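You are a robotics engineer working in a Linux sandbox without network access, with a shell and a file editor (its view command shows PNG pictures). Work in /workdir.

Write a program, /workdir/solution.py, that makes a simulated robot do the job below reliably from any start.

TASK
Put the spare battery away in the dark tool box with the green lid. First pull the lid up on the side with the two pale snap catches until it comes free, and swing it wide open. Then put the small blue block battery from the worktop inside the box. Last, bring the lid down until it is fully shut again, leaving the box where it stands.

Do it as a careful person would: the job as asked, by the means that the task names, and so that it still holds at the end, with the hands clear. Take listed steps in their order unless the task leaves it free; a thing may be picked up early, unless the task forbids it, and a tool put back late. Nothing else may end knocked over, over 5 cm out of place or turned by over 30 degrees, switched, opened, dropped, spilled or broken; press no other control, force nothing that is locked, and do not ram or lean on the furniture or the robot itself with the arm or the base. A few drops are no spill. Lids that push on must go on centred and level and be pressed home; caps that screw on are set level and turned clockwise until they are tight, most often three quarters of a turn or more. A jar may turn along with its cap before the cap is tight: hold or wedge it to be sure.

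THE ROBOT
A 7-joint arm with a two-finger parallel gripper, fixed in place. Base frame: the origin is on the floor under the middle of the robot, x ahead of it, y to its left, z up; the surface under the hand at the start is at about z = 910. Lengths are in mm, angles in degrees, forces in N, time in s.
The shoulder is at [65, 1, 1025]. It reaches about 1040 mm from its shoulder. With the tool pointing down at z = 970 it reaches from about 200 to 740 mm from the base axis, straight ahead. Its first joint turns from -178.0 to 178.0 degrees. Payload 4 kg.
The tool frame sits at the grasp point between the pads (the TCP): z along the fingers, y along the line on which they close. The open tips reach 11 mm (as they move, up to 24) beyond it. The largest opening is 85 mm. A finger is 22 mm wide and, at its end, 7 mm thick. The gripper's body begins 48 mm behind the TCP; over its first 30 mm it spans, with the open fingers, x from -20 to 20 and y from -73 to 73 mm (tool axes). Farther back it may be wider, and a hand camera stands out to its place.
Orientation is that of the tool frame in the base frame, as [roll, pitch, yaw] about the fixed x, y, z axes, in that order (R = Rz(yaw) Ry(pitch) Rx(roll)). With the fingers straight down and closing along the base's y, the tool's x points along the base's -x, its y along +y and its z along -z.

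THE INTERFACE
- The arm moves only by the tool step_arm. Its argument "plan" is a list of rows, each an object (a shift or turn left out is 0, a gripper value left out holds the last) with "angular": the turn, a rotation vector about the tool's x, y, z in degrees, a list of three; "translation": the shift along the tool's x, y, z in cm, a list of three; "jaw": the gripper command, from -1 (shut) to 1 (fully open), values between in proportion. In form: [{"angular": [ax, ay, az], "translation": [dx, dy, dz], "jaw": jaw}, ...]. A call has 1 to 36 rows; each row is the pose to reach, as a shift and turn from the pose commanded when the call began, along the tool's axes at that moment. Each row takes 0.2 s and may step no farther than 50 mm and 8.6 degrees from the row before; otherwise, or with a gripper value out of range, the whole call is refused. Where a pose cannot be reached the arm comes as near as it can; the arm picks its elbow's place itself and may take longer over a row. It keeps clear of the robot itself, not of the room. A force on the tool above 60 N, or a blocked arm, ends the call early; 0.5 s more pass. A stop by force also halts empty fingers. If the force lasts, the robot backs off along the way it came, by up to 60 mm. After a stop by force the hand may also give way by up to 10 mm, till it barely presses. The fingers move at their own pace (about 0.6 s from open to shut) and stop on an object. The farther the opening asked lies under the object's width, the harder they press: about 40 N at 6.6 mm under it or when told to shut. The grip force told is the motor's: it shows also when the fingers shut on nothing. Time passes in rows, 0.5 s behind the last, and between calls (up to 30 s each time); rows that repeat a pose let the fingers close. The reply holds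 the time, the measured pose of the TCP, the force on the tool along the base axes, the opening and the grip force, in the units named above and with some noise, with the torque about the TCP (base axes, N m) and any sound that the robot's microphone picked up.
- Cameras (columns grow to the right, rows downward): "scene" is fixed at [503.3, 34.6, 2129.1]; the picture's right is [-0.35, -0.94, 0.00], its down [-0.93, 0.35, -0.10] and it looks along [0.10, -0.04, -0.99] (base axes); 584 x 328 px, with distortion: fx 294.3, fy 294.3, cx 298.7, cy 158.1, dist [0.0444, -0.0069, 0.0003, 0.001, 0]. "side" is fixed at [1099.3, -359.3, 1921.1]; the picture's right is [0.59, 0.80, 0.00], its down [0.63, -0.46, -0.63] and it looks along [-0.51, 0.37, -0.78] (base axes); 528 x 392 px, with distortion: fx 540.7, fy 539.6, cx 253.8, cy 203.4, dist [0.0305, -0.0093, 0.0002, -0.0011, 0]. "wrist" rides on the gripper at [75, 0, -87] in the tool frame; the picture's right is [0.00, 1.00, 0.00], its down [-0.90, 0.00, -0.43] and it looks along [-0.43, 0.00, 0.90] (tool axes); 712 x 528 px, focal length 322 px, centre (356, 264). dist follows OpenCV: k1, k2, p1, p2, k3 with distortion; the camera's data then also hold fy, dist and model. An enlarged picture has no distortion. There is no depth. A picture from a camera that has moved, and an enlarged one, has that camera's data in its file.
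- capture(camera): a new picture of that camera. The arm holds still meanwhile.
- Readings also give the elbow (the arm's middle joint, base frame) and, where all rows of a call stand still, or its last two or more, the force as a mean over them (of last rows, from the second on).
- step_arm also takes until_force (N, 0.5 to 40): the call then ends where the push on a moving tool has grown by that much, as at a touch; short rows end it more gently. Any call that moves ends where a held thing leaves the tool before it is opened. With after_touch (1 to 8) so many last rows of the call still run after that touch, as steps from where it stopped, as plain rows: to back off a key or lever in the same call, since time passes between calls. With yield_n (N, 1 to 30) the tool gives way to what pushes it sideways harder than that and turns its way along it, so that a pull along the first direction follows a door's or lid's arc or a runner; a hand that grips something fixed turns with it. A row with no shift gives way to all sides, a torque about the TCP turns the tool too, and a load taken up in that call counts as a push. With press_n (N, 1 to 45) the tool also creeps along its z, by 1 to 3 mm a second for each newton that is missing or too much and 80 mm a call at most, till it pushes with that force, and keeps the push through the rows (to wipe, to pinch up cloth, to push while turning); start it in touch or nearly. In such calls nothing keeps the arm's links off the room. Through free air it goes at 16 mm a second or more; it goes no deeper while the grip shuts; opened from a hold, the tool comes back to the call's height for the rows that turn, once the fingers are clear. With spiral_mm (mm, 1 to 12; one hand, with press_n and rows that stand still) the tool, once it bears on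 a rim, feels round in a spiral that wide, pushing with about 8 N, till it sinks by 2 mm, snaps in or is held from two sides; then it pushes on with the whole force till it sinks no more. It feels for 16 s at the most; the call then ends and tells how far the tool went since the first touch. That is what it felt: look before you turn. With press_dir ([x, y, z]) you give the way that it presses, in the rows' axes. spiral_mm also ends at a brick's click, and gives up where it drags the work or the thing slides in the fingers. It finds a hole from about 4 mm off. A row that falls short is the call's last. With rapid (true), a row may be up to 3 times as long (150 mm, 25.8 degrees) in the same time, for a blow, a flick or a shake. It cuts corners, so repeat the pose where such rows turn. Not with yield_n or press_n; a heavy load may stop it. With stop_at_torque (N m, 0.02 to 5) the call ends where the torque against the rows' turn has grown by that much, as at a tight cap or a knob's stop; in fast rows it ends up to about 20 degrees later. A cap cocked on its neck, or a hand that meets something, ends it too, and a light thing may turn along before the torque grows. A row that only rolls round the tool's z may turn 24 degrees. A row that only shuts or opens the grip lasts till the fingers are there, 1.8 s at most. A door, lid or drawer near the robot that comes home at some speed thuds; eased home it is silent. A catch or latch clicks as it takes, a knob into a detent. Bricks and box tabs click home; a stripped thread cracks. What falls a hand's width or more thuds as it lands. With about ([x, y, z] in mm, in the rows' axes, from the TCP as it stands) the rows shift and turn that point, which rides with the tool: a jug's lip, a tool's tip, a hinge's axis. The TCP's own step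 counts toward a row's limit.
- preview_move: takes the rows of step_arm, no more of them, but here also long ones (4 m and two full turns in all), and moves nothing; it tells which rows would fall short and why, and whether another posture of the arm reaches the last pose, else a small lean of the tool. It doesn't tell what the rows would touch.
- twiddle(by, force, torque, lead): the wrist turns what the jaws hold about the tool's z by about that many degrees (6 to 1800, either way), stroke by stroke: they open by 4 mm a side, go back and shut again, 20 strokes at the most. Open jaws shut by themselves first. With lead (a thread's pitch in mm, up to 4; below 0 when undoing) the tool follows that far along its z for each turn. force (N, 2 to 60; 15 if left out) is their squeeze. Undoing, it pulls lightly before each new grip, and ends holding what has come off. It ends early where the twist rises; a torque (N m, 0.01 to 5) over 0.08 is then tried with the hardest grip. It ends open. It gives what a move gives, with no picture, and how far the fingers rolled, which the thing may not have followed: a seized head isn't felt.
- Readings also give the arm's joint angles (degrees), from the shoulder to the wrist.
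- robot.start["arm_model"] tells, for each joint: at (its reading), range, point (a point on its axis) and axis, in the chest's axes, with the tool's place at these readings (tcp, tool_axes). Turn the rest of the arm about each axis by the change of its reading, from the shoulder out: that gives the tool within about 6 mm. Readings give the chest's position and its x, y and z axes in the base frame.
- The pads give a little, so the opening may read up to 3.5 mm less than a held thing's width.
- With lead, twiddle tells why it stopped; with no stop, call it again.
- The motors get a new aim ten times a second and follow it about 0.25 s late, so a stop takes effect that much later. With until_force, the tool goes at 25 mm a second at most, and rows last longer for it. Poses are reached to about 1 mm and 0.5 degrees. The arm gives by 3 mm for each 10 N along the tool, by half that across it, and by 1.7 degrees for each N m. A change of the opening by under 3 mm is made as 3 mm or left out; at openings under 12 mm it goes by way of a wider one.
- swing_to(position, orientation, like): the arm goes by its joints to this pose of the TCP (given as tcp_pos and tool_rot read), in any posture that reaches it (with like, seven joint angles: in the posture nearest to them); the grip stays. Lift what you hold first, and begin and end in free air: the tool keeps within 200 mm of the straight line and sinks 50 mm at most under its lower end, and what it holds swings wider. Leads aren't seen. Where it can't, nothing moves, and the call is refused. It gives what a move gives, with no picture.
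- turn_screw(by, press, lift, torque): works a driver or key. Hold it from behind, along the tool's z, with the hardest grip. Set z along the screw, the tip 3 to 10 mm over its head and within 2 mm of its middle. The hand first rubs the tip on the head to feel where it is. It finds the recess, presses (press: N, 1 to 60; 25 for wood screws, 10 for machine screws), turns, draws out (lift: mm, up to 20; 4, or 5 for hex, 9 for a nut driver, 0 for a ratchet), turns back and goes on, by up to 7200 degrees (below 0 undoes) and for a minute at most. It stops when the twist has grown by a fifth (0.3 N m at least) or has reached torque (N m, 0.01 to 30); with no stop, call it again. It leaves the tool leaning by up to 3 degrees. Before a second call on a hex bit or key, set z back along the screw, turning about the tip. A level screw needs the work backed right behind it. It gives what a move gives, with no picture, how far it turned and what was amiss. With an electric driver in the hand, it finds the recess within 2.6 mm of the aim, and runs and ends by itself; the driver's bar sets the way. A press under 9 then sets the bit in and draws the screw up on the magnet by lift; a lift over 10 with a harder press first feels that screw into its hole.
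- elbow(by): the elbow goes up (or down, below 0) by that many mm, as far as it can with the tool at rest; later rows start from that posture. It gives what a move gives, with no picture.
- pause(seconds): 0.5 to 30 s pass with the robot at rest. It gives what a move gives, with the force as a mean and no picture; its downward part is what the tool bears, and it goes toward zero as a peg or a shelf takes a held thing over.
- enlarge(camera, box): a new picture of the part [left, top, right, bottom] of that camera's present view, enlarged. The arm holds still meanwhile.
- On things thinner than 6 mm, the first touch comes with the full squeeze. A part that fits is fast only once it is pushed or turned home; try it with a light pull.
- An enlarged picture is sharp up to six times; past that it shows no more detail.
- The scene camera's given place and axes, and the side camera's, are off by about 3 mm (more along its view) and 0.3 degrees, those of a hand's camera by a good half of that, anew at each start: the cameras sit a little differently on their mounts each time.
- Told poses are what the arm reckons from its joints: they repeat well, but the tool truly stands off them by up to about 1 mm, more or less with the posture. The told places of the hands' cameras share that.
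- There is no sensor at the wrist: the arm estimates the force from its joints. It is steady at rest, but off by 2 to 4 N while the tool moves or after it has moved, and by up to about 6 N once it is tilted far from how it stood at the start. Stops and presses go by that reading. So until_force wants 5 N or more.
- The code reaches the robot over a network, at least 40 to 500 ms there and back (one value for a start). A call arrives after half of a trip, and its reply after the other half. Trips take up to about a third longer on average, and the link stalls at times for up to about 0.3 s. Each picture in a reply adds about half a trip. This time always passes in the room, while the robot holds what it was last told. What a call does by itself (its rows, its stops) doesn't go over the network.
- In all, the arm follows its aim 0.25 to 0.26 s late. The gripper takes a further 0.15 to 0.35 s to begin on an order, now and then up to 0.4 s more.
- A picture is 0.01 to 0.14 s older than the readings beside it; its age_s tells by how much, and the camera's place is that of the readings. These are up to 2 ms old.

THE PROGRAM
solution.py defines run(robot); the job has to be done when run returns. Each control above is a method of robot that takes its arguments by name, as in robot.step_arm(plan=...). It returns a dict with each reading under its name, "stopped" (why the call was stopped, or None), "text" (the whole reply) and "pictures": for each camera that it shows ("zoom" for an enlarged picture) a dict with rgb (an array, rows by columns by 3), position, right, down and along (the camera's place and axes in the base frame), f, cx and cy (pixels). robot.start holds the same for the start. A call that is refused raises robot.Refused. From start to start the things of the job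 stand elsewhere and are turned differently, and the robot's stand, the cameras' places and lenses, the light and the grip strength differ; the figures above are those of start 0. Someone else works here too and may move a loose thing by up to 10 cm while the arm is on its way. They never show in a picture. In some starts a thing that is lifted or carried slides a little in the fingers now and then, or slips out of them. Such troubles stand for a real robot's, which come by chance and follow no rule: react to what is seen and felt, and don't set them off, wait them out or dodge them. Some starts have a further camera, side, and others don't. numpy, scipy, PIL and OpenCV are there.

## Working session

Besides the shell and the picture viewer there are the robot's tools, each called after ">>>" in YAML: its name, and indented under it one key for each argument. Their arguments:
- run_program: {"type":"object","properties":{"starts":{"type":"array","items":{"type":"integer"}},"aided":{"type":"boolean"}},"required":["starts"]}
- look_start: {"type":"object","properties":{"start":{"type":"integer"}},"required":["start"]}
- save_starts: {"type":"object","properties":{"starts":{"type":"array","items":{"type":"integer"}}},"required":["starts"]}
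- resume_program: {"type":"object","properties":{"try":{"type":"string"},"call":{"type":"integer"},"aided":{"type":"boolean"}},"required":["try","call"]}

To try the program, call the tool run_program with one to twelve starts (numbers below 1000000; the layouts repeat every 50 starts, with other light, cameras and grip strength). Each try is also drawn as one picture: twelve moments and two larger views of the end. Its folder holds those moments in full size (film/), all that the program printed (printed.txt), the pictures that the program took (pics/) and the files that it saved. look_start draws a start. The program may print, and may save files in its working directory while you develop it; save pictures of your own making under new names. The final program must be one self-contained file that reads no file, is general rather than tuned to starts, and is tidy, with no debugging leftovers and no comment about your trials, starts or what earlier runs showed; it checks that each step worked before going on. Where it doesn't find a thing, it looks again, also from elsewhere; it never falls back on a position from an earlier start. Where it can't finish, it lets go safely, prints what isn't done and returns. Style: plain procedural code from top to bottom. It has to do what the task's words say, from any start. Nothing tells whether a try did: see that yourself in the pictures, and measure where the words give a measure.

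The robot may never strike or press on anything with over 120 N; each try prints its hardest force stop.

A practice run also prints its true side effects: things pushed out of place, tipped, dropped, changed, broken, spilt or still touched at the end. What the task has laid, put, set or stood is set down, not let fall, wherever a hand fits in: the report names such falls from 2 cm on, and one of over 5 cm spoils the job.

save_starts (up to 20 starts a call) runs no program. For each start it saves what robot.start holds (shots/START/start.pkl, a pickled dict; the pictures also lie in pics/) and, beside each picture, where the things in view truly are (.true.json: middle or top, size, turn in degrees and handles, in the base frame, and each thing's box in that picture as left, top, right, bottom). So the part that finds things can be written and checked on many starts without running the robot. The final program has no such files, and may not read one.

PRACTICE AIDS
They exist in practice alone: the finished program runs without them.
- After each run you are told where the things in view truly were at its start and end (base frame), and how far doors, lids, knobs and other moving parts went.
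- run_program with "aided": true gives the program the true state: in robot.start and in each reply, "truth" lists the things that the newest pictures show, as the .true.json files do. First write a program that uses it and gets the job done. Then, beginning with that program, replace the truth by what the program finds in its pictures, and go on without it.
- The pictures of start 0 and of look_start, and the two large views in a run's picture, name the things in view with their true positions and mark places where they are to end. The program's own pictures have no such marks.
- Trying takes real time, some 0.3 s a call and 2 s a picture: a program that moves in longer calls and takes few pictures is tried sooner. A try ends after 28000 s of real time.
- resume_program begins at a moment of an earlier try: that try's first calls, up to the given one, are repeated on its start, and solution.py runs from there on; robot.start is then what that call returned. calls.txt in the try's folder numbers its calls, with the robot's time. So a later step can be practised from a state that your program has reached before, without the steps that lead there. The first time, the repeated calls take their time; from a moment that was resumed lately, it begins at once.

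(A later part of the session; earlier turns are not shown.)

```bash
cd /workdir && cat src/b_arm.py src/c_motion.py
```

```text
# ---------------------------------------------------------------- the arm and what is in its way

def read_arm(start):
    model = start["arm_model"]
    axes, origin = np.array(start["chest axes"]).T, np.array(start["chest position"])
    return {"at": np.array(model["at"]), "range": np.array(model["range"]),
            "points": np.array(model["point"]) @ axes.T + origin,
            "axes": unit(np.array(model["axis"]) @ axes.T),
            "tcp": axes @ model["tcp"] + origin, "tool": axes @ np.array(model["tool_axes"]).T}


def forward(arm, joints):
    """TCP, tool axes, joint places and joint axes for each row of joint angles."""
    rot, shift = np.tile(np.eye(3), (len(joints), 1, 1)), np.zeros((len(joints), 3))
    places, axes = [], []
    for i in range(7):
        places.append(rot @ arm["points"][i] + shift)
        axes.append(rot @ arm["axes"][i])
        rot = rot @ turn(arm["axes"][i], joints[:, i] - arm["at"][i])
        shift = places[-1] - rot @ arm["points"][i]
    return rot @ arm["tcp"] + shift, rot @ arm["tool"], np.stack(places, 1), np.stack(axes, 1)


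def inverse(arm, pose, joints, rounds):
    """Moves each row of joint angles the shortest way to the pose, as the arm itself does."""
    for _ in range(rounds):
        tcp, tool, places, axes = forward(arm, joints)
        twist = Rotation.from_matrix(pose[1] @ tool.transpose(0, 2, 1)).as_rotvec()
        error = np.concatenate([pose[0] - tcp, 200 * twist], axis=1)
        miss = np.linalg.norm(error, axis=1)
        if miss.max() < 0.5:
            break
        jacobian = np.concatenate([np.cross(axes, tcp[:, None] - places), 200 * axes], axis=2)
        gram = jacobian.transpose(0, 2, 1) @ jacobian + 100 * np.eye(6)
        step = np.degrees(jacobian @ np.linalg.solve(gram, error[..., None]))[..., 0]
        step *= 20 / np.abs(step).max(1, keepdims=True).clip(20)
        joints = np.clip(joints + step, *arm["range"].T)
    return joints, miss < 1.5


def tip_reach(width):
    """How far the finger tips lie beyond the TCP at this opening."""
    return np.sqrt(57.2 ** 2 - (width / 2 - 6) ** 2) - 33.2


def finger_points(width):
    half, tip = width / 2, tip_reach(width)
    one = np.vstack([block_edges((-11, 11), (half, half + 7), (tip - 37, tip)),
                     block_edges((-7, 7), (half + 7, half + 12), (tip - 37, tip - 4), 40)])
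    return np.vstack([one, one * (1, -1, 1)])


def hand_points(width):
    """The hand behind its fingers: links, palm, both cameras and the block opposite them."""
    half, tip = width / 2, tip_reach(width)
    knuckle = np.array([0, half + 27, tip - 47])
    elbow = np.array([0, 66, -68 - 20 * (width / 85) ** 2])
    link = np.linspace(knuckle, elbow, 5)
    inner = np.linspace([0, half + 8, tip - 48], [0, 19, -78], 4)
    one = np.vstack([link + 13 * X, link - 13 * X, inner + 18 * X, inner - 18 * X])
    return np.vstack([one, one * (1, -1, 1),
                      block_edges((-20, 20), (-42, 42), (-100, -66), 42),
                      block_edges((-54, -31), (-15, 15), (-118, -82), 24),
                      block_edges((65, 97), (-13, 13), (-114, -82)),
                      block_edges((50, 78), (-47, 47), (-164, -137), 28)])


def worktop_margin(job, points):
    """How far points lie within the worktop's edges; the kitchen roll marks its corner by the wall."""
    x, y = points[..., 0] - job["roll"][0], points[..., 1] - job["roll"][1]
    return np.minimum.reduce([x + 350, 315 - x, y + 125])


def room_gap(job, points):
    """Distance to the worktop, the kitchen roll, and the wall and shelves behind the roll."""
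    roll = job["roll"]
    if roll is None:
        return np.minimum(block_gap(points, (300, -2000, 0), (2000, 2000, POLE_TOP)), points[..., 1] + 520)
    return np.minimum.reduce([
        block_gap(points, (roll[0] - 380, -2000, 0), (2000, 2000, CLUTTER)),
        post_gap(points, roll, ROLL_RADIUS + 5, ROLL_TOP + 5), post_gap(points, roll, 18, POLE_TOP + 5),
        points[..., 1] - (roll[1] - 118), roll[0] + 315 - points[..., 0]])


def box_gap(box, angle, points):
    origin, axes = box_frame(box)
    body = (points - origin) @ axes
    origin, axes = lid_frame(box, angle)
    lid = (points - origin) @ axes
    body[..., 0], lid[..., 0] = np.abs(body[..., 0]), np.abs(lid[..., 0])
    outline = block_gap(body[..., :2], (-200, -FACE), (200, FACE))
    walls = upright_gap(np.maximum(outline, -15 - outline), body[..., 2] - RIM)
    return np.minimum.reduce([
        walls, block_gap(body, (98, 100, RIM - 30), (142, FACE + 6, RIM)),
        block_gap(lid, (-200, -FACE, RIM), (200, FACE, RIM + 28)),
        block_gap(lid, (-196, -99, RIM), (196, 99, LID_TOP)),
        block_gap(lid, (-72, -12, RIM), (72, 12, LID_TOP + 28)),
        block_gap(lid, (98, 100, RIM), (142, FACE + 6, RIM + 28))])


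def stand_gap(points):
    """Distance to the robot's own plate, mast and mast head."""
    return np.minimum.reduce([block_gap(points, (-110, -170, 0), (190, 210, 750)),
                              post_gap(points, (-44, 164), 28, 1510),
                              block_gap(points, (-80, 88, 1505), (52, 245, 1605))])


def scene_gap(job, angle, points):
    if job["box"] is None:
        return np.minimum(room_gap(job, points), block_gap(points, (300, -2000, 0), (2000, 2000, POLE_TOP)))
    return np.minimum(room_gap(job, points), box_gap(job["box"], angle, points))


def hand_gap(job, angle, pose, shape):
    """Least distance from the scene of the hand's points and of the round wrist behind them."""
    tcp, tool = np.reshape(pose[0], (-1, 1, 3)), np.reshape(pose[1], (-1, 3, 3))
    wrist = tcp + np.arange(-120, -250, -20)[:, None] * tool[:, None, :, 2]
    return np.minimum(scene_gap(job, angle, tcp + shape @ tool.transpose(0, 2, 1)).min(1),
                      scene_gap(job, angle, wrist).min(1) - 39)


def links_gap(job, angle, joints):
    """Least distance of the arm's links from the scene and from the robot itself."""
    tcp, _, places, _ = forward(job["arm"], joints)
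    upper = np.linspace(places[:, 1], places[:, 3], 7, axis=1)
    fore = np.linspace(places[:, 3], places[:, 5], 8, axis=1)
    hand = np.linspace(places[:, 5], tcp, 6, axis=1)
    links = np.concatenate([upper[:, 2:], fore, hand[:, :2]], axis=1)
    outer = np.concatenate([fore[:, 5:], hand], axis=1)
    own = np.minimum.reduce([np.linalg.norm(hand[:, 2:, None] - upper[:, None], axis=-1).min((1, 2)) - 140,
                             np.minimum(post_gap(outer, (60, 0), 50, 1070), stand_gap(outer)).min(1) - 90,
                             stand_gap(links).min(1) - 58])
    return np.minimum((scene_gap(job, angle, links) - LINK_RADII).min(1), own + 10)


def forearm_gap(job, wrists):
    """About the most room that the forearm has on its way to each wrist place, wherever the elbow goes."""
    shoulder = job["arm"]["points"][1]
    upper, fore = np.linalg.norm(np.diff(job["arm"]["points"][1::2], axis=0), axis=1)
    span, out = np.linalg.norm(wrists - shoulder, axis=1, keepdims=True), unit(wrists - shoulder)
    along = ((upper ** 2 - fore ** 2 + span ** 2) / (2 * span)).clip(max=upper)
    side, swivels = unit(np.cross(Z, out)), np.radians(np.arange(-100, 101, 25))[:, None, None]
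    across = np.cos(swivels) * np.cross(out, side) + np.sin(swivels) * side
    points = np.linspace(shoulder + along * out + np.sqrt(upper ** 2 - along ** 2) * across, wrists, 8, axis=2)
    return (scene_gap(job, job["box"][3], points) - LINK_RADII[5:13]).min(2).max(0)


def elbow_spare(job, joints):
    """How far the elbow is from being so low or so far back that a swing would end in another posture."""
    elbows = forward(job["arm"], joints)[2][:, 3] - job["arm"]["points"][1]
    return np.minimum(elbows[:, 2] - 50, elbows[:, 0] + 130)


def elbow_swivel(job, joints):
    """By how many degrees the elbow is swung from its highest place round the line from shoulder to wrist."""
    places = forward(job["arm"], joints)[2] - job["arm"]["points"][1]
    elbows, out = places[:, 3], unit(places[:, 5])
    side = unit(np.cross(Z, out))
    return np.abs(np.degrees(np.arctan2((elbows * side).sum(1), (elbows * np.cross(out, side)).sum(1))))


def posture_for(job, poses, angles):
    """The joint angles at the first pose from which the arm follows all poses with most to spare."""
    arm, now = job["arm"], job["joints"]
    spread = np.array([60, 40, 110, 30, 170, 100, 170]) * job["dice"].uniform(-1, 1, (70, 7))
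    joints = np.vstack([now, np.array([0, 30, 0, 85, 0, 0, 0]) + spread])
    joints, reached = inverse(arm, poses[0], joints, 40)
    first = joints = joints[reached & (elbow_spare(job, joints) > 0)]
    spare = np.full(len(joints), 20.0)
    for pose, angle in zip(poses, angles):
        if not len(joints):
            break
        moved, reached = inverse(arm, pose, joints, 6)
        limits = np.minimum(moved - arm["range"][:, 0], arm["range"][:, 1] - moved)
        limits[:, 3] = np.minimum(limits[:, 3], moved[:, 3] - 12)
        spare = np.minimum.reduce([spare, limits.min(1), 35 - np.abs(moved - joints).max(1),
                                   links_gap(job, angle, moved) / 2])
        keep = reached & (spare > 3)
        first, joints, spare = first[keep], moved[keep], spare[keep]
    if not len(joints):
        return None, 0.0
    best = np.argmax(spare - 0.02 * np.abs(first - now).sum(1) - 0.03 * np.abs(first[:, [0, 2]]).sum(1))
    return first[best], spare[best]


# ---------------------------------------------------------------- moving

def measured(reply):
    return np.array(reply["tcp_pos"]), Rotation.from_euler("xyz", reply["tool_rot"], degrees=True).as_matrix()


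def note(job, reply, aim=None):
    """Keeps the arm's readings; without an aim, the next rows start from the measured pose."""
    job["reply"], job["width"] = reply, reply["width"]
    job["pose"] = aim or measured(reply)
    job["click"] |= "click" in reply["text"]
    job["joints"] = inverse(job["arm"], measured(reply), np.array([reply["joint angles"]]), 5)[0][0]
    if job["load"] is not None and job["width"] < BATTERY.min() - 6:
        print("The battery slipped out of the fingers.")
        job["load"] = None


def set_opening(job, width):
    note(job, job["robot"].step_arm(plan=[{"jaw": width / 42.5 - 1}] * 3), job["pose"])
    return job["width"]


def move(job, poses, pace=20.0, **stop):
    """Takes the tool through the poses at so many mm a row; tells whether it got to the last."""
    path = [job["pose"]]
    for place, axes in poses:
        last = path[-1]
        twist = Rotation.from_matrix(last[1].T @ axes).as_rotvec(degrees=True)
        rows = int(max(np.linalg.norm(place - last[0]) / pace, np.linalg.norm(twist) / min(pace / 3.5, 8))) + 1
        path += [(last[0] + part * (place - last[0]),
                  last[1] @ Rotation.from_rotvec(part * twist, degrees=True).as_matrix())
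                 for part in np.arange(1, rows + 1) / rows]
    for first in range(1, len(path), 36):
        (origin, frame), piece = path[first - 1], path[first:first + 36]
        plan = [{"translation": ((place - origin) @ frame / 10).tolist(),
                 "angular": Rotation.from_matrix(frame.T @ axes).as_rotvec(degrees=True).tolist()}
                for place, axes in piece]
        reply = job["robot"].step_arm(plan=plan, **stop)
        if reply["stopped"] or "out of reach" in reply["text"]:
            note(job, reply)
            return False
        note(job, reply, piece[-1])
    return True


def moving_shape(job):
    shape = np.vstack([hand_points(job["width"]), finger_points(job["width"])])
    return shape if job["load"] is None else np.vstack([shape, job["load"]])


def posture_gap(job, joints, shape):
    tcp, tool, _, _ = forward(job["arm"], joints)
    angle = 0 if job["box"] is None else job["box"][3]
    return np.minimum(hand_gap(job, angle, (tcp, tool), shape), links_gap(job, angle, joints) + 15), tcp


def joint_line(start, end, step=18):
    return np.linspace(start, end, int(np.abs(end - start) @ JOINT_LEVERS / step) + 2)


def has_room(job, joints, shape, ends):
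    """Which postures are clear, the more so the farther from a route's ends, and keep a load over the worktop."""
    gaps, places = posture_gap(job, joints, shape)
    clear = gaps >= (ends[0] - 2 + 0.1 * np.linalg.norm(places[:, None] - ends[1], axis=2)).min(1).clip(max=32)
    gone = np.abs(joints - job["joints"]) @ JOINT_LEVERS
    clear &= elbow_spare(job, joints) >= np.minimum(elbow_spare(job, job["joints"][None]) - 10 + gone / 8, 0)
    if job["load"] is not None:
        clear &= worktop_margin(job, places) >= min(worktop_margin(job, ends[1]).min() - 10, 70)
    return clear


def grow(job, tree, aim, shape, ends):
    """Extends the nearest branch toward the aim as far as there is room; tells whether it got there."""
    branch = min(tree, key=lambda branch: np.abs(branch[-1] - aim) @ JOINT_LEVERS)
    line = joint_line(branch[-1], aim)
    count = np.argmin(np.append(has_room(job, line[1:], shape, ends), False))
    tree.append(branch + [line[count]])
    return count == len(line) - 1


def tighten(job, route, shape, ends):
    """Nudges the postures of a route one by one to make it shorter, and to keep a load low and far from edges."""
    dice, laden = job["dice"], job["load"] is not None
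    for _ in range(300 if laden else 60):
        if len(route) < 3:
            break
        i = dice.integers(1, len(route) - 1)
        before, old, after = route[i - 1:i + 2]
        needless = not laden or len(in_stages([before, after])) == 2
        if needless and has_room(job, joint_line(before, after), shape, ends).all():
            del route[i]
            continue
        nudged = old + dice.uniform(0, 1, (30, 1)) * ((before + after) / 2 - old)
        nudged += dice.normal(0, 40, (30, 7)) / JOINT_LEVERS
        nudged = np.vstack([old, nudged.clip(*(job["arm"]["range"] + (4, -4)).T)])
        costs = np.sqrt(sum((((nudged - end) * JOINT_LEVERS) ** 2).sum(1) for end in (before, after)))
        if laden:
            places = forward(job["arm"], nudged)[0]
            costs += places[:, 2] / 2 + (140 - worktop_margin(job, places)).clip(0)
        better = nudged[np.argsort(costs)][:np.sum(costs < costs[0])]
        for new in better[has_room(job, better, shape, ends)][:1] if len(better) else []:
            if has_room(job, np.vstack([joint_line(before, new), joint_line(new, after)]), shape, ends).all():
                route[i] = new
    return route


def in_stages(route):
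    """The route with postures put in, so that each swing is short enough to keep to it."""
    return route[:1] + [joints for start, end in zip(route, route[1:]) for joints in joint_line(start, end, 450)[1:]]


def find_route(job, goal):
    """Joint angles to pass through, found by growing a tree of clear ways from each end."""
    start, shape, dice = job["joints"], moving_shape(job), job["dice"]
    ends = posture_gap(job, np.array([start, goal]), shape)
    trees = [[start]], [[goal]]
    for attempt in range(600):
        one, other = trees if attempt % 2 else trees[::-1]
        if attempt:
            aim = start + np.clip(dice.uniform(-0.5, 1.5), 0, 1) * (goal - start) + dice.normal(0, 12 + attempt / 8, 7)
            grow(job, one, aim.clip(*(job["arm"]["range"] + (4, -4)).T), shape, ends)
        if grow(job, other, one[-1][-1], shape, ends):
            route = trees[0][-1] + trees[1][-1][::-1][1:]
            return in_stages(tighten(job, in_stages(route), shape, ends) if attempt else route)
    return None


def elbow_offset(job, joints):
    """The way from where the elbow is to where these joint angles have it."""
    return np.diff(forward(job["arm"], np.array([job["joints"], joints]))[2][:, 3], axis=0)[0]


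def swing(job, joints):
    """Goes straight to the joint angles, or by rows along the same way where the swing is refused.

    The arm picks its elbow's place itself, so an elbow that ends too high or too low is put right.
    """
    tcp, tool, _, _ = forward(job["arm"], joint_line(job["joints"], joints))
    with warnings.catch_warnings():
        warnings.simplefilter("ignore")
        angles = Rotation.from_matrix(tool[-1]).as_euler("xyz", degrees=True)
    try:
        reply = job["robot"].swing_to(position=tcp[-1].tolist(), orientation=angles.tolist(), like=joints.tolist())
        arrived = not reply["stopped"]
        note(job, reply, (tcp[-1], tool[-1]) if arrived else None)
    except job["robot"].Refused:
        arrived = move(job, zip(tcp[1:], tool[1:]), 40)
    offset = elbow_offset(job, joints)
    if arrived and np.linalg.norm(offset) > 25 and abs(offset[2]) > 10 and np.abs(joints - job["joints"]).max() < 60:
        note(job, job["robot"].elbow(by=float(offset[2])), job["pose"])
    return arrived and np.linalg.norm(elbow_offset(job, joints)) < 50


def travel(job, goal):
    """Goes to the joint angles round everything known; a load that is lost on the way ends it."""
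    laden = job["load"] is not None
    for _ in range(6):
        route = find_route(job, goal)
        if route is None:
            return False
        if all(swing(job, joints) and laden == (job["load"] is not None) for joints in route[1:]):
            return True
        if laden and job["load"] is None:
            return False
    return False


def plan_look(job, points, distance, side):
    """Postures, the best first, from which the hand's camera sees the points from about that far and side."""
    arm, dice, count = job["arm"], job["dice"], 6000
    middle = np.mean(points, axis=0)
    toward = unit(unit(side) + dice.normal(size=(count, 3)) * dice.uniform(0.05, 0.7, (count, 1)))
    nearness = dice.uniform(0.75, 1.3, count)
    eyes = middle + toward * distance * nearness[:, None]
    closing = unit(np.cross(toward, dice.normal(size=(count, 3))))
    tool = np.stack([np.cross(toward, closing), closing, -toward], axis=2) @ turn(Y, 7)
    tcp = eyes - tool @ CAMERA
    right, down, along = np.moveaxis((points - eyes[:, None]) @ tool @ CAMERA_AXES.T, 2, 0)
    framed = ((np.abs(right) < along) & (down > -0.78 * along) & (down < 0.08 * along)).mean(1)
    stretch = np.linalg.norm(tcp - WRIST_LENGTH * tool[:, :, 2] - arm["points"][1], axis=1)
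    score = (4 * framed - 2 * np.linalg.norm(toward - unit(side), axis=1) - np.abs(nearness - 1)
             - 10 * ((stretch > 700) | (stretch < 330) | (toward[:, 2] < 0.3)))
    if len(points) == 1:
        sight = np.linspace(eyes, middle, 25, axis=1)
        score -= (25 - box_gap(job["box"], job["box"][3], sight).min(1)).clip(0) / 8
    chosen = np.argsort(dice.uniform(0, 0.7, count) - score)[:150]
    tcp, tool, score = tcp[chosen], tool[chosen], score[chosen]
    joints, reached = inverse(arm, (tcp, tool), np.tile([job["joints"], SURVEY], (75, 1)), 40)
    limits = np.minimum(joints - arm["range"][:, 0], arm["range"][:, 1] - joints).min(1)
    good = reached & (limits > 5) & (elbow_spare(job, joints) > 0) & (elbow_swivel(job, joints) < 55)
    good &= posture_gap(job, joints, moving_shape(job))[0] > 32
    score -= (np.abs(joints - job["joints"]) + np.abs(joints - SURVEY) / 2) @ JOINT_LEVERS / 3000
    return joints[good][np.argsort(-score[good])]


def look(job, points, distance, side):
    """Takes the hand's camera to where it sees the points, and gives its picture."""
    for farther, lean in ((1, 0), (1, 0.5), (1.4, 0), (1.8, 0), (1.8, 0.3), (1, 1.5)):
        postures = plan_look(job, np.reshape(points, (-1, 3)), farther * distance, unit(side) + lean * (Z - X))
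        if len(postures) and travel(job, postures[0]):
            break
    return snapshot(job)


def snapshot(job, camera="wrist"):
    job["robot"].pause(seconds=0.5)
    return job["robot"].capture(camera=camera)["pictures"][camera]
```

```bash
cd /workdir && cat src/d_seeing.py src/e_grips.py; cat dev/trace.py dev/trace2.py dev/tr.sh dev/final.sh dev/off.py; ls runs/066_start446/pics | head -120 | tr '\n' ' '
```

```text
# ---------------------------------------------------------------- seeing

def project(picture, points):
    """Pixel places of points in a picture; what lies behind the camera lands far outside it."""
    local = (points - np.array(picture["position"])) @ np.array([picture[k] for k in ("right", "down", "along")]).T
    x, y = np.moveaxis(local[..., :2] / local[..., 2:].clip(1), -1, 0)
    k1, k2 = picture.get("dist", (0, 0))[:2]
    square = (x * x + y * y).clip(max=2)
    bend = 1 + k1 * square + k2 * square ** 2
    return np.stack([picture["cx"] + picture["f"] * x * bend,
                     picture["cy"] + picture.get("fy", picture["f"]) * y * bend], axis=-1) - 0.5


def at_height(picture, pixels, height):
    """Where the rays through these pixels meet a level plane."""
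    x = (pixels[..., 0] + 0.5 - picture["cx"]) / picture["f"]
    y = (pixels[..., 1] + 0.5 - picture["cy"]) / picture.get("fy", picture["f"])
    bend = 1 + picture.get("dist", (0,))[0] * (x * x + y * y) * 0.9
    rays = np.stack([x / bend, y / bend, np.ones_like(x)], -1) @ [picture[k] for k in ("right", "down", "along")]
    return picture["position"] + rays * (height - picture["position"][2]) / rays[..., 2:].clip(max=-0.01)


def colours(picture):
    """The picture, smoothed, and scaled so that the pale worktop is 1 in each colour."""
    rgb = cv2.GaussianBlur(np.asarray(picture["rgb"], np.float32), (0, 0), 0.7)
    some = rgb[::4, ::4].reshape(-1, 3)
    pale = some[(some[:, 1] < 1.12 * some[:, 0]) & (some[:, 0] < 1.35 * some[:, 1]) & (some.max(1) < 252)]
    if len(pale) < 100:
        return rgb / 180
    return rgb / np.median(pale[pale.sum(1) >= np.quantile(pale.sum(1), 0.75)], axis=0).clip(60)


def unhidden(picture, pixels):
    """Which pixels lie in the part of the hand's picture that the fingers never cover."""
    height, width = np.shape(picture["rgb"])[:2]
    return ((pixels > 2) & (pixels < (width - 3, 0.55 * height))).all(-1)


def patches(mask, least):
    """The outlines of the mask's connected parts of at least that many pixels."""
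    found = cv2.findContours(mask.astype(np.uint8), cv2.RETR_EXTERNAL, cv2.CHAIN_APPROX_NONE)[0]
    return [outline[:, 0] for outline in found if cv2.contourArea(outline) >= least]


def hull_sides(corners):
    """The outward normals of the corners' convex hull, and how far out each side lies."""
    hull = np.array(corners, float)[cv2.convexHull(np.array(corners, np.float32), returnPoints=False)[:, 0]]
    normals = unit((np.roll(hull, -1, axis=0) - hull)[:, ::-1] * (1, -1))
    return normals, (hull * normals).sum(1)


def beyond_hull(pixels, corners):
    """How far each pixel lies outside the convex hull of the corners; inside counts below zero."""
    normals, offsets = hull_sides(corners)
    return (pixels @ normals.T - offsets).max(1)


def sample(image, pixels):
    places = np.reshape(pixels, (len(pixels), -1, 2)).astype(np.float32)
    values = cv2.remap(np.ascontiguousarray(image), places, None, cv2.INTER_LINEAR, borderMode=cv2.BORDER_REPLICATE)
    return values.reshape(np.shape(pixels)[:-1] + np.shape(image)[2:])


def sharp_edge(picture, outline):
    """The convex stretches of a patch's outline, each pixel moved to where the colour changes fastest."""
    outline = outline.astype(float)
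    normals, offsets = hull_sides(outline)
    depth = outline @ normals.T - offsets
    framed = (outline > 3).all(1) & (outline < np.array(np.shape(picture["rgb"])[1::-1]) - 4).all(1)
    keep = framed & (depth.max(1) > -3)
    if not keep.any():
        return np.zeros((0, 2))
    steps = np.arange(-3.5, 4.6, 0.5)
    lines = outline[keep, None] + steps[:, None] * normals[depth.argmax(1)][keep, None]
    change = np.linalg.norm(np.gradient(sample(colours(picture), lines), axis=1), axis=2)
    weights = (change - 0.6 * change.max(1, keepdims=True)).clip(0) + 1e-9
    return (lines * weights[..., None]).sum(1) / weights.sum(1, keepdims=True)


def lid_outline(picture, share):
    """Pixels on the rim of the largest green patch. Green under this share of the strongest is left out."""
    red, green, blue = cv2.split(colours(picture))
    excess = green - np.maximum(red, blue)
    mask = excess > 0.022 + 0.07 * green
    if mask.any():
        mask &= excess > share * np.quantile(excess[mask], 0.9)
    mask = cv2.morphologyEx(mask.astype(np.uint8), cv2.MORPH_OPEN, np.ones((3, 3)))
    outlines = patches(mask, 500)
    if not outlines:
        return np.zeros((0, 2))
    outline = max(outlines, key=lambda o: excess[cv2.fillPoly(np.zeros_like(mask), [o], 1) & mask > 0].sum())
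    return sharp_edge(picture, outline)[::3]


def lid_shape():
    """Points on the lid in its own frame: a block with rounded corners and shoulders."""
    cos, sin = np.cos(np.linspace(0, np.pi / 2, 5)), np.sin(np.linspace(0, np.pi / 2, 5))
    levels = [(0, 0)] + list(zip(11 - 9 * cos, 38 + 16 * sin))
    quarter = np.array([[186.3 - inset + 13.5 * c, 90.3 - inset + 13.5 * s, RIM + z]
                        for inset, z in levels for c, s in zip(cos, sin)])
    return np.vstack([quarter * (x, y, 1) for x in (1, -1) for y in (1, -1)])


def on_lid(box, points):
    origin, axes = lid_frame(box, box[3])
    return origin + points @ axes.T


def lid_views(pictures, share):
    views = [(picture, lid_outline(picture, share)) for picture in pictures]
    return [view for view in views if len(view[1]) >= 20]


def fit_box(views, guess, known=None):
    """The box that best explains the lid's outlines, and how well it does so, from 0 to 1.

    A guess with the lid shut keeps it shut. The box leaves a known place only for a clearly better fit.
    """
    shape = lid_shape()

    def misses(box):
        lid = on_lid(box, shape)
        return np.concatenate([beyond_hull(outline, project(picture, lid)) for picture, outline in views])

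    def residuals(free):
        box = np.append(free, guess[len(free):])
        return misses(box) if known is None else np.append(misses(box), [(box - known)[:3] * (0.5, 0.5, 2)] * 15)

    free = np.array(guess[:4 if guess[3] else 3], float)
    for scale in (8, 1):
        free = least_squares(residuals, free, loss="cauchy", f_scale=scale, x_scale=[3, 3, 1, 1][:len(free)],
                             ftol=1e-4, max_nfev=30).x
    box = np.append(free, guess[len(free):])
    explained = np.exp(-(misses(box) / 2.5) ** 2)
    rim = sum(cv2.arcLength(cv2.convexHull(project(picture, on_lid(box, shape)).astype(np.float32)), True)
              for picture, _ in views)
    return box, explained.sum() / max(len(explained), rim / 5)


def see_shut_box(pictures):
    """The shut box, found with no idea of where it is; its catches may be on either long side."""
    fits = []
    for views in (lid_views(pictures, 0), lid_views(pictures, MIRRORED)):
        for picture, outline in views:
            middle, _, yaw = cv2.minAreaRect(at_height(picture, outline, LID_TOP - 15)[:, :2].astype(np.float32))
            fits += [fit_box(views, [*middle, yaw + quarter, 0]) for quarter in (0, 90)]
    box, support = max(fits, key=lambda fit: fit[1], default=(None, 0))
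    return box if support > 0.45 else None


def see_box(picture, known):
    """The box near where it was, with its lid at any angle."""
    fits = [fit_box(views, [*known[:3], angle], known if angle else None)
            for views in (lid_views([picture], 0), lid_views([picture], MIRRORED)) if views
            for angle in (0, 35, BALANCE, WIDE)]
    box, support = max((fit for fit in fits if fit[0][3] == 0 or AJAR < fit[0][3] < WIDE + 8), default=(None, 0),
                       key=lambda fit: fit[1] - min(np.linalg.norm((fit[0] - known)[:3]), 40) / 200)
    return np.append(box[:3], min(box[3], WIDE)) if support > 0.6 else None


def moved_box(picture, box):
    """The box anew if green shows well outside where the lid should be; what the arm hides does not count.

    Where too little shows for a fit, the lid may just have swung: it is given the angle that covers all the green.
    """
    pixel = np.linalg.norm(on_lid(box, RIM * Z) - picture["position"]) / picture["f"]
    outline = lid_outline(picture, MIRRORED)

    def outside(guess):
        return pixel * beyond_hull(outline, project(picture, on_lid(guess, lid_shape())))

    if np.sum(outside(box) > 20) <= 6:
        return None
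    seen = see_box(picture, box)
    if seen is None:
        swung = min((np.append(box[:3], angle) for angle in np.linspace(0, WIDE, 22)),
                    key=lambda guess: (outside(guess) - 8).clip(0).sum())
        seen = swung if np.sum(outside(swung) > 20) <= 3 else box
    return seen if box_change(seen, box) > 15 else None


def catch_votes(picture, box):
    """How strongly the picture tells that the catches are on the box's +y side, or below zero on the other.

    Above and below the rim a catch is paler than the wall beside it; a hinge is not.
    """
    origin, axes = box_frame(box)
    eye = (picture["position"] - origin) @ axes
    facing, red, votes = np.sign(eye[1]), colours(picture)[..., 0], 0.0
    for end in (1, -1):
        wall = np.array([[[end * x, facing * (FACE + 4), RIM + z] for x in along for z in heights]
                         for along in ((110, 120, 130), (55, 65, 75)) for heights in ((7, 10, 13), (-8, -13, -18))])
        pixels = project(picture, on_lid(box, wall))
        if facing * unit(eye - wall[0, 4])[1] > 0.14 and unhidden(picture, pixels).all():
            above, below, lid, body = np.median(sample(red, pixels), axis=1) + 0.01
            votes += facing * np.log(np.sqrt(above * below / (lid * body)) / 1.15)
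    return votes


def roll_likeness(picture, places):
    """How much the picture looks like the white roll on its black pole and foot at each place."""
    grey = colours(picture).mean(2)
    around = np.array([heading(angle) for angle in range(0, 360, 20)])

    def greys(points):
        return sample(grey, project(picture, places[:, None] + points))

    top = np.quantile(greys(np.vstack([r * around + ROLL_TOP * Z for r in (36, 53)])), 0.3, axis=1)
    beside = np.median(greys(67 * around + ROLL_TOP * Z), axis=1)
    pole = greys(np.linspace(ROLL_TOP, POLE_TOP - 10, 8)[:, None] * Z).mean(1)
    foot = np.sort(greys(73 * around + (WORKTOP + 12) * Z), axis=1)[:, :7].mean(1)
    return np.minimum(top - pole, top - foot) + (top - beside).clip(-0.15, 0.15)


def see_roll(pictures):
    middle = np.array([700.0, 0.0, 0.0])
    for reach, step in (((300, 700), 8), ((10, 10), 2)):
        grid = np.mgrid[-reach[0]:reach[0] + 1:step, -reach[1]:reach[1] + 1:step, 0:1].reshape(3, -1).T
        likeness = np.mean([roll_likeness(picture, middle + grid).clip(0) for picture in pictures], axis=0)
        middle = middle + grid[np.argmax(likeness)]
    return middle[:2] if likeness.max() > 0.3 else None


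def spot_battery(job, picture):
    """Place and outline of the largest teal patch that lies on the worktop and is no larger than the battery."""
    red, green, blue = cv2.split(colours(picture))
    bluish = ((blue - red > 0.05 + 0.13 * blue) & (blue > green)).astype(np.uint8)
    teal = (blue - red > 0.05 + 0.33 * blue) & (green - red > 0.02 + 0.15 * blue)
    spots = []
    for outline in patches(cv2.morphologyEx(bluish, cv2.MORPH_CLOSE, np.ones((5, 5))), 15):
        if teal[cv2.fillPoly(np.zeros_like(bluish), [outline], 1) > 0].mean() < 0.15:
            continue
        places = at_height(picture, outline, WORKTOP + 10)
        area = cv2.contourArea(cv2.convexHull(places[:, :2].astype(np.float32)))
        if 200 < area < 4000 and worktop_margin(job, places.mean(0)) > -15:
            spots.append((area, places.mean(0), outline))
    return max(spots, key=lambda spot: spot[0])[1:] if spots else (None, None)


def battery_corners(battery):
    corners = np.array(list(itertools.product((-0.5, 0.5), (-0.5, 0.5), (0, 1)))) * battery["size"]
    return battery["foot"] + corners @ turn(Z, battery["yaw"]).T


def see_battery(job, picture):
    """The battery as it lies on any of its faces, or None where the picture does not show all of it."""
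    place, outline = spot_battery(job, picture)
    if place is None or len(outline) < 40:
        return None
    edge = outline[beyond_hull(outline, outline) > -1.5]
    pixel = np.linalg.norm(place - picture["position"]) / picture["f"]

    def battery(free, size, floor):
        return {"foot": np.append(free[:2], floor), "yaw": free[2], "size": size}

    def misses(free, size, floor):
        corners = project(picture, battery_corners(battery(free, size, floor)))
        return pixel * np.append(beyond_hull(edge, corners) + 0.5, [(beyond_hull(corners, edge) - 1.5).clip(0)] * 8)

    floors = [BOX_FLOOR if in_box(job["box"], place) else WORKTOP]
    ring = place + 36 * np.array([heading(angle) for angle in range(0, 360, 15)])
    if floors == [WORKTOP] and dark(picture, ring).mean() > 0.4:
        floors.append(TRIVET_TOP)
    best = 2.2, None
    for order, floor in itertools.product(([0, 1, 2], [0, 2, 1], [1, 2, 0]), floors):
        size = BATTERY[order]
        middle, _, yaw = cv2.minAreaRect(at_height(picture, edge, floor + size[2] / 2)[:, :2].astype(np.float32))
        for quarter in (0, 90):
            fit = least_squares(misses, [*middle, yaw + quarter], args=(size, floor), loss="soft_l1", max_nfev=20)
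            miss = np.abs(fit.fun).mean() + 0.15 * (order[2] != 2)
            best = min(best, (miss, battery(fit.x, size, floor)), key=lambda pair: pair[0])
    return best[1]


def dark(picture, points):
    """Which of the points fall on something dark, as trivets and the hob are."""
    return sample(colours(picture).mean(2), project(picture, points)) < 0.35

# ---------------------------------------------------------------- ways to hold the lid

def lip_grip(side, slant, dip, flip, shift):
    """A finger over and one under the lip, the tool slanted along the box; a dipped tool takes the lip's near end.

    Steeply dipped pads would squeeze the lip out, so they only cage it, with some play.
    """
    dipped = turn(Y, side * dip)
    axes = dipped @ tool_axes(heading(side * slant - 90), flip * Z)
    over, caged = -1 if dip < 0 else 1, abs(dip) > 15
    bite = 13 if caged else 8
    width = (LIP_THICK + bite * np.sin(np.radians(abs(dip)))) / np.cos(np.radians(dip))
    edge = np.array([side * shift, FACE, LIP_Z - over * LIP_THICK / 2])
    corner = tip_reach(width) * axes[:, 2] - 11 * np.sign(axes[1, 0]) * axes[:, 0]
    cost = 10 + abs(dip) / 10 + abs(slant - 72) / 4 if dip else abs(slant - 40) / 10 + abs(shift + 6) / 10
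    return {"pose": (edge + dipped @ (bite * side, 0, over * width / 2) - corner, axes), "out": 17 * Y,
            "on lip": True, "width": width, "open": width + 15 / np.cos(np.radians(dip)),
            "shut": width + 4 if caged else 0, "cost": cost}


def span_grip(tilt, flip):
    """The lip's two ends between the pads, the tool coming from above and tilted away from the lid's wall."""
    tilted = turn(X, -tilt)
    axes = tilted @ tool_axes(-Z, flip * X)
    tips = np.array([0, FACE, LIP_Z - 9 + tilt / 5]) + tilted @ (0, 11, 0)
    return {"pose": (tips - tip_reach(2 * LIP_HALF) * axes[:, 2], axes), "out": 10 * Y + 22 * tilted[:, 2],
            "on lip": True, "width": 2 * LIP_HALF, "open": 85, "shut": 0, "cost": 20}


def handle_grip(lean, tilt, flip):
    """The carrying handle between the pads, the tool leaning along it and tilted round it."""
    tilted = turn(X, tilt)
    axes = tilted @ turn(Y, -lean) @ tool_axes(-Z, flip * Y)
    lowest = 11 * abs(axes[2, 0]) + (HANDLE_WIDTH / 2 + 16) * abs(axes[2, 1])
    tips = HANDLE + (LID_TOP + 3 + lowest - HANDLE[2]) / tilted[2, 2] * tilted[:, 2]
    return {"pose": (tips - tip_reach(HANDLE_WIDTH) * axes[:, 2], axes), "out": 35 * tilted[:, 2], "on lip": False,
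            "width": HANDLE_WIDTH, "open": HANDLE_WIDTH + 18, "shut": 0,
            "cost": 40 + abs(abs(lean) - 30) / 10 + abs(tilt) / 3}


def lid_grips():
    """All ways to hold the lid: the tool's pose and way out in the lid frame, the widths, and a cost."""
    both = (1, -1)
    grips = [lip_grip(side, slant, 0, flip, shift) for side, slant, flip, shift in
             itertools.product(both, (15, 25, 33, 40, 45, 50, 55, 60, 64), both, (-6, -26, 14))]
    grips += [lip_grip(side, slant, dip, flip, -LIP_HALF) for side, slant, dip, flip in
              itertools.product(both, (68, 72, 76, 80), (-45, -30, -15, 20, 28, 35, 42, 50), both)]
    grips += [span_grip(tilt, flip) for tilt, flip in itertools.product((4, 8, 15, 25), both)]
    grips += [handle_grip(lean, tilt, flip) for lean, tilt, flip in
              itertools.product((0, 20, -20, 40, -40, 55, -55), (0, 12, -12, 24, -24), both)]
    return grips


def grip_pose(box, grip, angle, out=0.0):
    """The tool's pose in this grip, or that share of its way out of it."""
    place, axes = grip["pose"]
    return placed(lid_frame(box, angle), (place + out * grip["out"], axes))


def widest_angle(job):
    """How far the lid opens before it meets its stop or the kitchen roll."""
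    rings = np.array([[*job["roll"], 0] + radius * heading(around) + z * Z for around in range(0, 360, 10)
                      for radius, z in ((ROLL_RADIUS, ROLL_TOP), (ROLL_RADIUS, ROLL_TOP - 25), (12, POLE_TOP))])
    return next((angle for angle in np.arange(BALANCE, WIDE) if box_gap(job["box"], angle, rings).min() < 0), WIDE)


def plan_swing(job, start, end):
    """The best grip that takes the lid from one angle to another, with the posture to begin in."""
    box, best = job["box"], None
    arc = list(np.linspace(start, end, int(abs(end - start) / 8) + 2))
    angles = [start] + arc + [end]
    for grip in sorted(job["grips"], key=lambda grip: grip["cost"]):
        if best and best[0] > 20 - grip["cost"]:
            break
        poses = [grip_pose(box, grip, angle, i in (0, len(angles) - 1)) for i, angle in enumerate(angles)]
        shape = hand_points(grip["open"])
        gap = min(hand_gap(job, angle, pose, shape)[0] for pose, angle in zip(poses, angles))
        if gap < 1:
            continue
        joints, spare = posture_for(job, poses, angles)
        score = min(spare, 12) + min(gap, 8) - grip["cost"]
        if joints is not None and (not best or score > best[0]):
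            best = score, grip, joints
    return best




# ---- development tracing
import pickle,time as _t
np.set_printoptions(precision=1,suppress=True,linewidth=200)
_J={}; _LOG=[]; _OUT=open('trace.txt','w')
def _p(*a): print(*a,file=_OUT,flush=True)
def _short(v):
        if 'rgb' in v: return '<pic>'
        if 'robot' in v: return ''
        if 'name' in v: return str(v['name'])
        return '{'+' '.join(f'{k}={_short(x)}' for k,x in v.items())+'}'
    if isinstance(v,np.ndarray): return str(v) if v.size<=7 else '<arr>'
    if isinstance(v,(list,tuple)): return '('+' '.join(_short(x) for x in v)+')' if len(v)<=4 else f'<{len(v)}>'
    if isinstance(v,(float,np.floating)): return f'{v:.1f}'
    return str(v)
def _truth(job):
    if 'truth' not in job['robot'].start: return ''
    th={t['name']:t for t in job['robot'].capture(camera='scene')['truth']}
    return 'TRUE lid %s box %s %s bat %s'%(th.get('tool box lid',{}).get('now'),th.get('tool box',{}).get('centre'),th.get('tool box',{}).get('yaw'),[th.get('new battery',{}).get(k) for k in('centre','yaw','tilt')])
_depth=[0]
def _wrap(name,tr=False,args=True):
    f=globals()[name]
    def g(*a,**k):
        t=_t.process_time(); _depth[0]+=1
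        try: r=f(*a,**k)
        finally: _depth[0]-=1
        job=a[0] if isinstance(a[0],dict) and 'robot' in a[0] else None
        _p(' '*_depth[0]+name,_short(a) if args else '','->',_short(r),f'[{_t.process_time()-t:.1f}s]',('box %s'%job['box']+' '+_truth(job)) if tr else '')
        return r
    globals()[name]=g
for _n in 'box_spots see_box see_shut_box see_roll catch_votes moved_box see_battery plan_picking plan_lid plan_swing free_spots hand_angle'.split(): _wrap(_n)
for _n in 'swing_lid check_box find_battery pick_up lower_and_release work_lid find_catches'.split(): _wrap(_n,True,False)
_travel=travel
def travel(job,goal):
    n=_J.get('n',0); r=_travel(job,goal); _p(' '*_depth[0]+'travel',r,_J['n']-n,'calls',job['pose'][0],goal.round()); return r
_note=note
def note(job,reply,aim=None):
    _note(job,reply,aim); _J['n']=_J.get('n',0)+1; tx=reply.get('text','')
    extra=' | '.join(l for l in tx.split('\n') if l.split(':')[0] not in ('time_s','tcp_pos','tool_rot','wrist_force','ft_torque','width','gripper_force','joint angles','elbow','chest position','chest axes','mean force',"joints allow a turn about the tool's z of") and l.strip())
    if _J['n']>1 and (reply.get('stopped') or extra or reply['gripper_force']>3): _p(' '*_depth[0]+'   . t',reply['time_s'],reply['tcp_pos'],'w',reply['width'],'F',reply['wrist_force'],reply.get('stopped') or '',extra[:200])
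_snapshot=snapshot
def snapshot(job,camera='wrist'):
    pic=_snapshot(job,camera); _LOG.append(dict(pic=dict(pic),camera=camera,box=None if job['box'] is None else job['box'].copy(),roll=job['roll'],pose=job['pose'])); _p(' '*_depth[0]+'picture',len(_LOG)-1,camera); return pic
_run=run
def run(robot):
    try: _run(robot)
    finally: pickle.dump(_LOG,open('out.pkl','wb'))
_sg=span_grip
def span_grip(tilt,flip): return dict(_sg(tilt,flip),name=('span',tilt,flip))
_lg,_hg=lip_grip,handle_grip
def lip_grip(side,slant,dip,flip,shift): return dict(_lg(side,slant,dip,flip,shift),name=(side*slant,dip,flip,shift))
def handle_grip(lean,tilt,flip): return dict(_hg(lean,tilt,flip),name=('handle',lean,tilt,flip))

_swing=swing
def swing(job,joints):
    before=job['joints'].copy(); r=_swing(job,joints); rp=job['reply']
    _p('      swing',r,before.round(),'->',joints.round(),'got',job['joints'].round(),'F',rp['wrist_force'],rp.get('stopped') or '',_truth(job)[:60])
    return r
#!/bin/bash
# brief view of traces
for d in "$@"; do echo "== $d"; grep -E 'swing_lid|plan_lid|pick_up|lower_and|stopped|reach|heard|left the|see_b.*-> None|travel False|free_spots|moved_box.*-> \[' $d/trace.txt | sed -E 's/; the commanded pose.*//; s/ \[[0-9.]+s\]//; s/, 971.0//; s/\.0\b//g; s/ +/ /g; s/\(<pic> [^)]*\)//; s/^( ?pick_up -> \w+|lower_and_release -> \w+).* bat /\1 /; s/(swing_lid.*) bat .*/\1/; s/plan_lid \( [-0-9.]+\) -> \((\([^)]*\)) \[.*\]/plan \1/; s/stopped in row ([0-9]+): the force on the tool changed.*/touch r\1/; s/the held thing left the tool.*/SLIP/' | cut -c1-${W:-130}; done
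#!/bin/bash
cd /workdir
python3 - <<'PY'
import glob
open('solution.py','w').write('\n\n\n'.join(open(f).read().strip('\n') for f in sorted(glob.glob('src/*.py')))+'\n')
PY
import glob,pickle,json,time,sys,os
for f in sorted(glob.glob(os.environ.get('SRC','/workdir/src')+'/*.py')): exec(compile(open(f).read(),f,'exec'))
exec(open('/workdir/dev/aid.py').read())
_sg=span_grip
def span_grip(tilt,flip): return dict(_sg(tilt,flip),name=('span',tilt,flip))
_lg,_hg=lip_grip,handle_grip
def lip_grip(side,slant,dip,flip,shift): return dict(_lg(side,slant,dip,flip,shift),name=(side*slant,dip,flip,shift))
def handle_grip(lean,tilt,flip): return dict(_hg(lean,tilt,flip),name=('handle',lean,tilt,flip))
def loadpic(p):
    d=json.load(open(p+'.json')); d['rgb']=cv2.imread(p+'.png')[...,::-1]
    return {k:np.array(v) if isinstance(v,list) else v for k,v in d.items()}
def things(i):
    T={}
    for f in glob.glob(f'/workdir/shots/{i}/pics/*.true.json'):
        for t in json.load(open(f))['things']: T[t['name']]=t
    return T
def mkjob(i,box,roll):
    s=pickle.load(open(f'/workdir/shots/{i}/start.pkl','rb')); arm=read_arm(s); p,R,_,_=forward(arm,SURVEY[None])
    return dict(arm=arm,joints=SURVEY.copy(),pose=(p[0],R[0]),dice=np.random.default_rng(0),box=np.array(box,float),roll=np.array(roll,float),load=None,width=44,balance=BALANCE,grips=lid_grips(),fits=[])
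000_scene.json 000_scene.png 000_side.json 000_side.png 000_wrist.json 000_wrist.png 010_wrist.json 010_wrist.png 012_scene.json 012_scene.png 018_wrist.json 018_wrist.png 026_wrist.json 026_wrist.png 029_scene.json 029_scene.png 037_wrist.json 037_wrist.png 049_scene.json 049_scene.png 061_scene.json 061_scene.png 067_wrist.json 067_wrist.png 069_scene.json 069_scene.png 077_wrist.json 077_wrist.png 082_wrist.json 082_wrist.png 089_scene.json 089_scene.png 092_wrist.json 092_wrist.png 097_wrist.json 097_wrist.png 105_scene.json 105_scene.png 108_wrist.json 108_wrist.png 115_wrist.json 115_wrist.png 117_scene.json 117_scene.png 120_wrist.json 120_wrist.png 126_wrist.json 126_wrist.png 133_scene.json 133_scene.png 137_wrist.json 137_wrist.png 143_wrist.json 143_wrist.png 150_scene.json 150_scene.png 154_wrist.json 154_wrist.png 160_wrist.json 160_wrist.png 166_scene.json 166_scene.png 170_wrist.json 170_wrist.png 176_wrist.json 176_wrist.png 182_scene.json 182_scene.png 185_wrist.json 185_wrist.png 191_wrist.json 191_wrist.png 197_scene.json 197_scene.png 201_wrist.json 201_wrist.png 207_wrist.json 207_wrist.png 213_scene.json 213_scene.png 216_wrist.json 216_wrist.png 221_wrist.json 221_wrist.png 228_scene.json 228_scene.png 232_wrist.json 232_wrist.png 236_wrist.json 236_wrist.png 243_scene.json 243_scene.png 246_wrist.json 246_wrist.png 251_wrist.json 251_wrist.png 258_scene.json 258_scene.png 262_wrist.json 262_wrist.png 267_wrist.json 267_wrist.png 274_scene.json 274_scene.png 277_wrist.json 277_wrist.png 
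```

```bash
cd /workdir && python3 - <<'E'
import cv2,numpy as np,glob
fs=sorted(glob.glob('runs/066_start446/pics/*_wrist.png'))
fs=[f for f in fs if int(f.split('/')[-1][:3])>=77][:12]
ims=[]
for f in fs:
    im=cv2.imread(f)[:330,100:612].copy(); cv2.putText(im,f.split('/')[-1][:3],(5,25),0,0.9,(0,0,255),2); ims.append(im)
while len(ims)%3: ims.append(np.zeros_like(ims[0]))
cv2.imwrite('/tmp/m446.png',np.vstack([np.hstack(ims[i:i+3]) for i in range(0,len(ims),3)]))
E
```

```text
(no output)
```

View /tmp/m446.png

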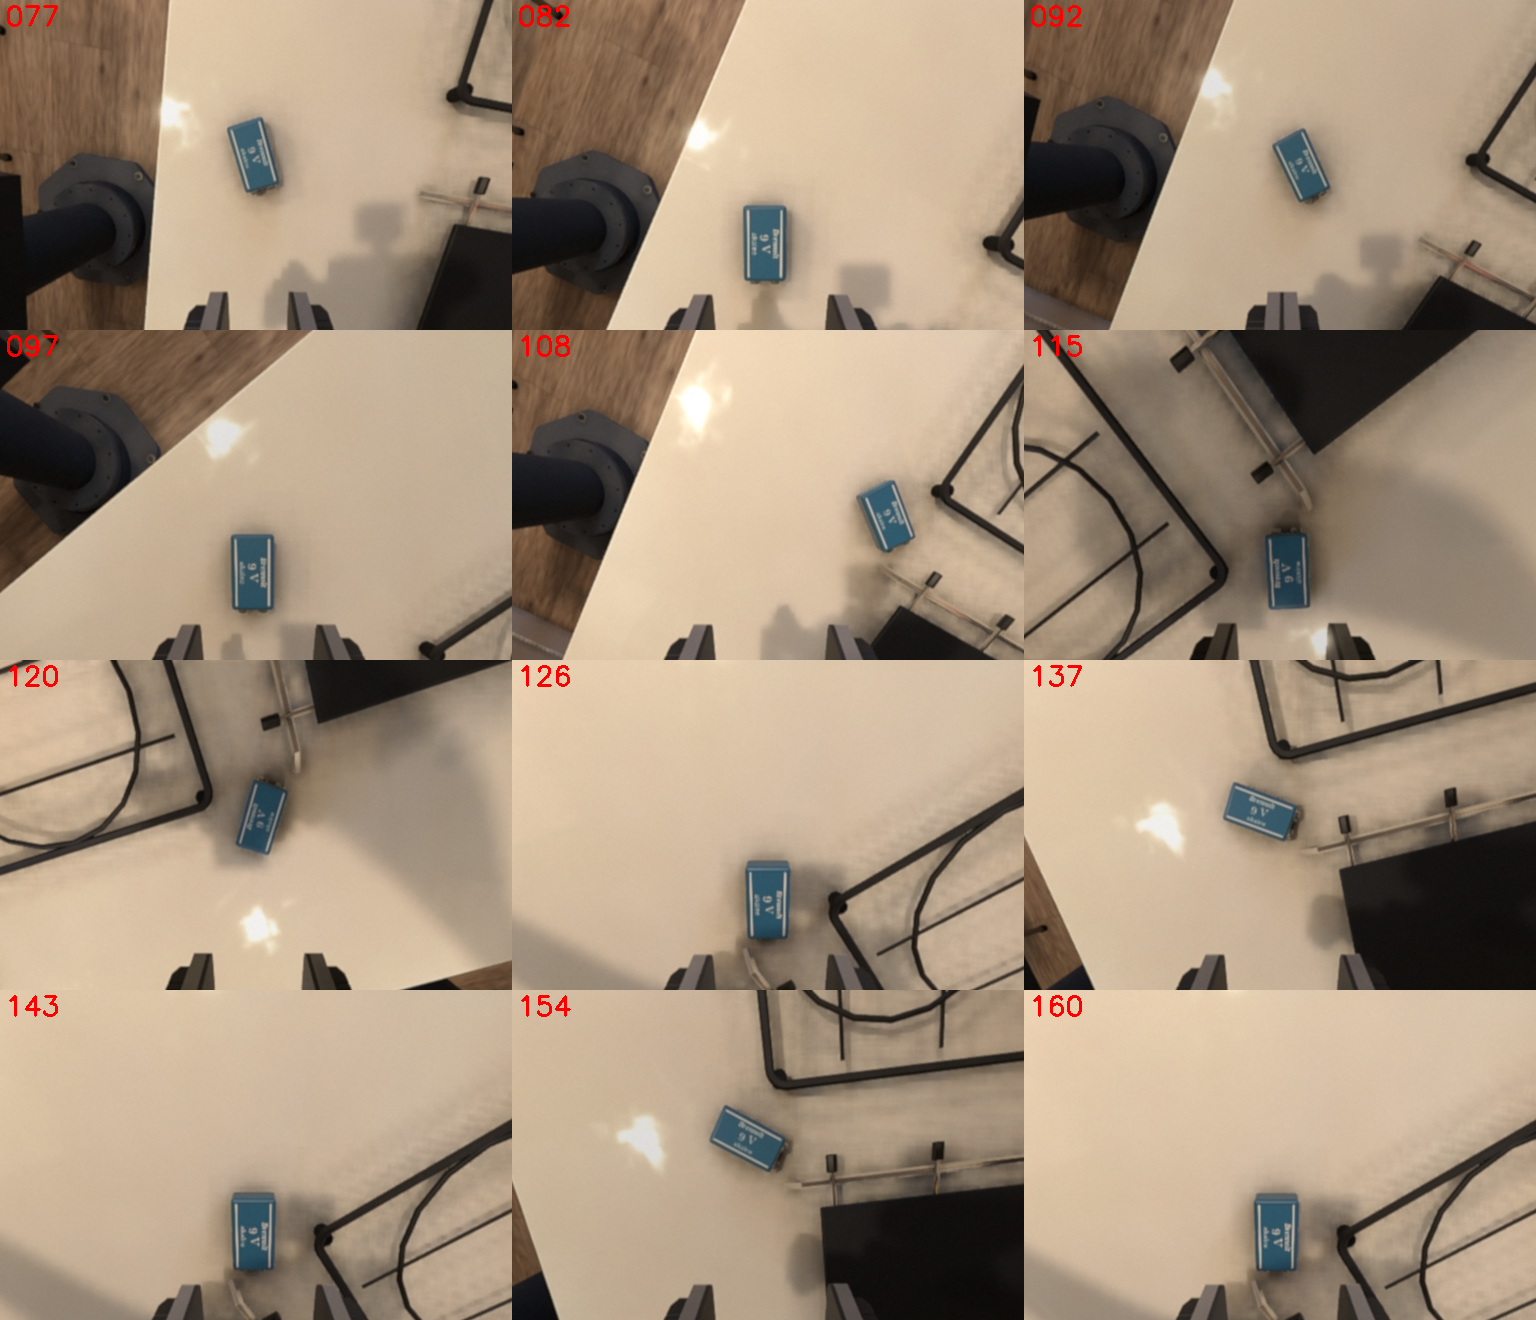

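```bash
cd /workdir && cat src/*.py dev/trace.py dev/trace2.py > solution.py
```

```text
(no output)
```

>>> run_program:
  starts: [446]
  aided: true

```text
start 446: the program ran to its end; ended at 306 s after 219 calls; force stops 0; side effects: none; picture: runs/067_start446/film.png
truly, at the start (base frame, mm): tool box lid middle [635.0, -102.0, 1077.0], turned to -0.0 degrees (shut 0.0, open 105.0); new battery middle [497.0, 292.0, 918.0], turned -64.0 degrees; tool box middle [635.0, -101.0, 971.0], turned -2.0 degrees
truly, at the end (base frame, mm): tool box lid middle [636.0, -101.0, 1077.0], turned to -0.0 degrees (shut 0.0, open 105.0); new battery middle [633.0, -86.0, 922.0], turned -137.0 degrees; tool box middle [636.0, -100.0, 971.0], turned -2.0 degrees
truly, parts that move: tool box lid turns from 0 (shut) to 105 (open) degrees: -0 at the start, -0 to 105 on the way, -0 at the end; microwave door turns from 0 (shut) to 95 (open) degrees: 0 at the start, 0 to 0 on the way, 0 at the end; cutlery drawer slides from 0 (shut) to 430 (open) mm: 0 at the start, 0 to 0 on the way, 0 at the end; hob front right knob turns from 0 (shut) to 160 (open) degrees: 0 at the start, 0 to 0 on the way, 0 at the end
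Done: the battery is in the tool box and the lid is shut.
```

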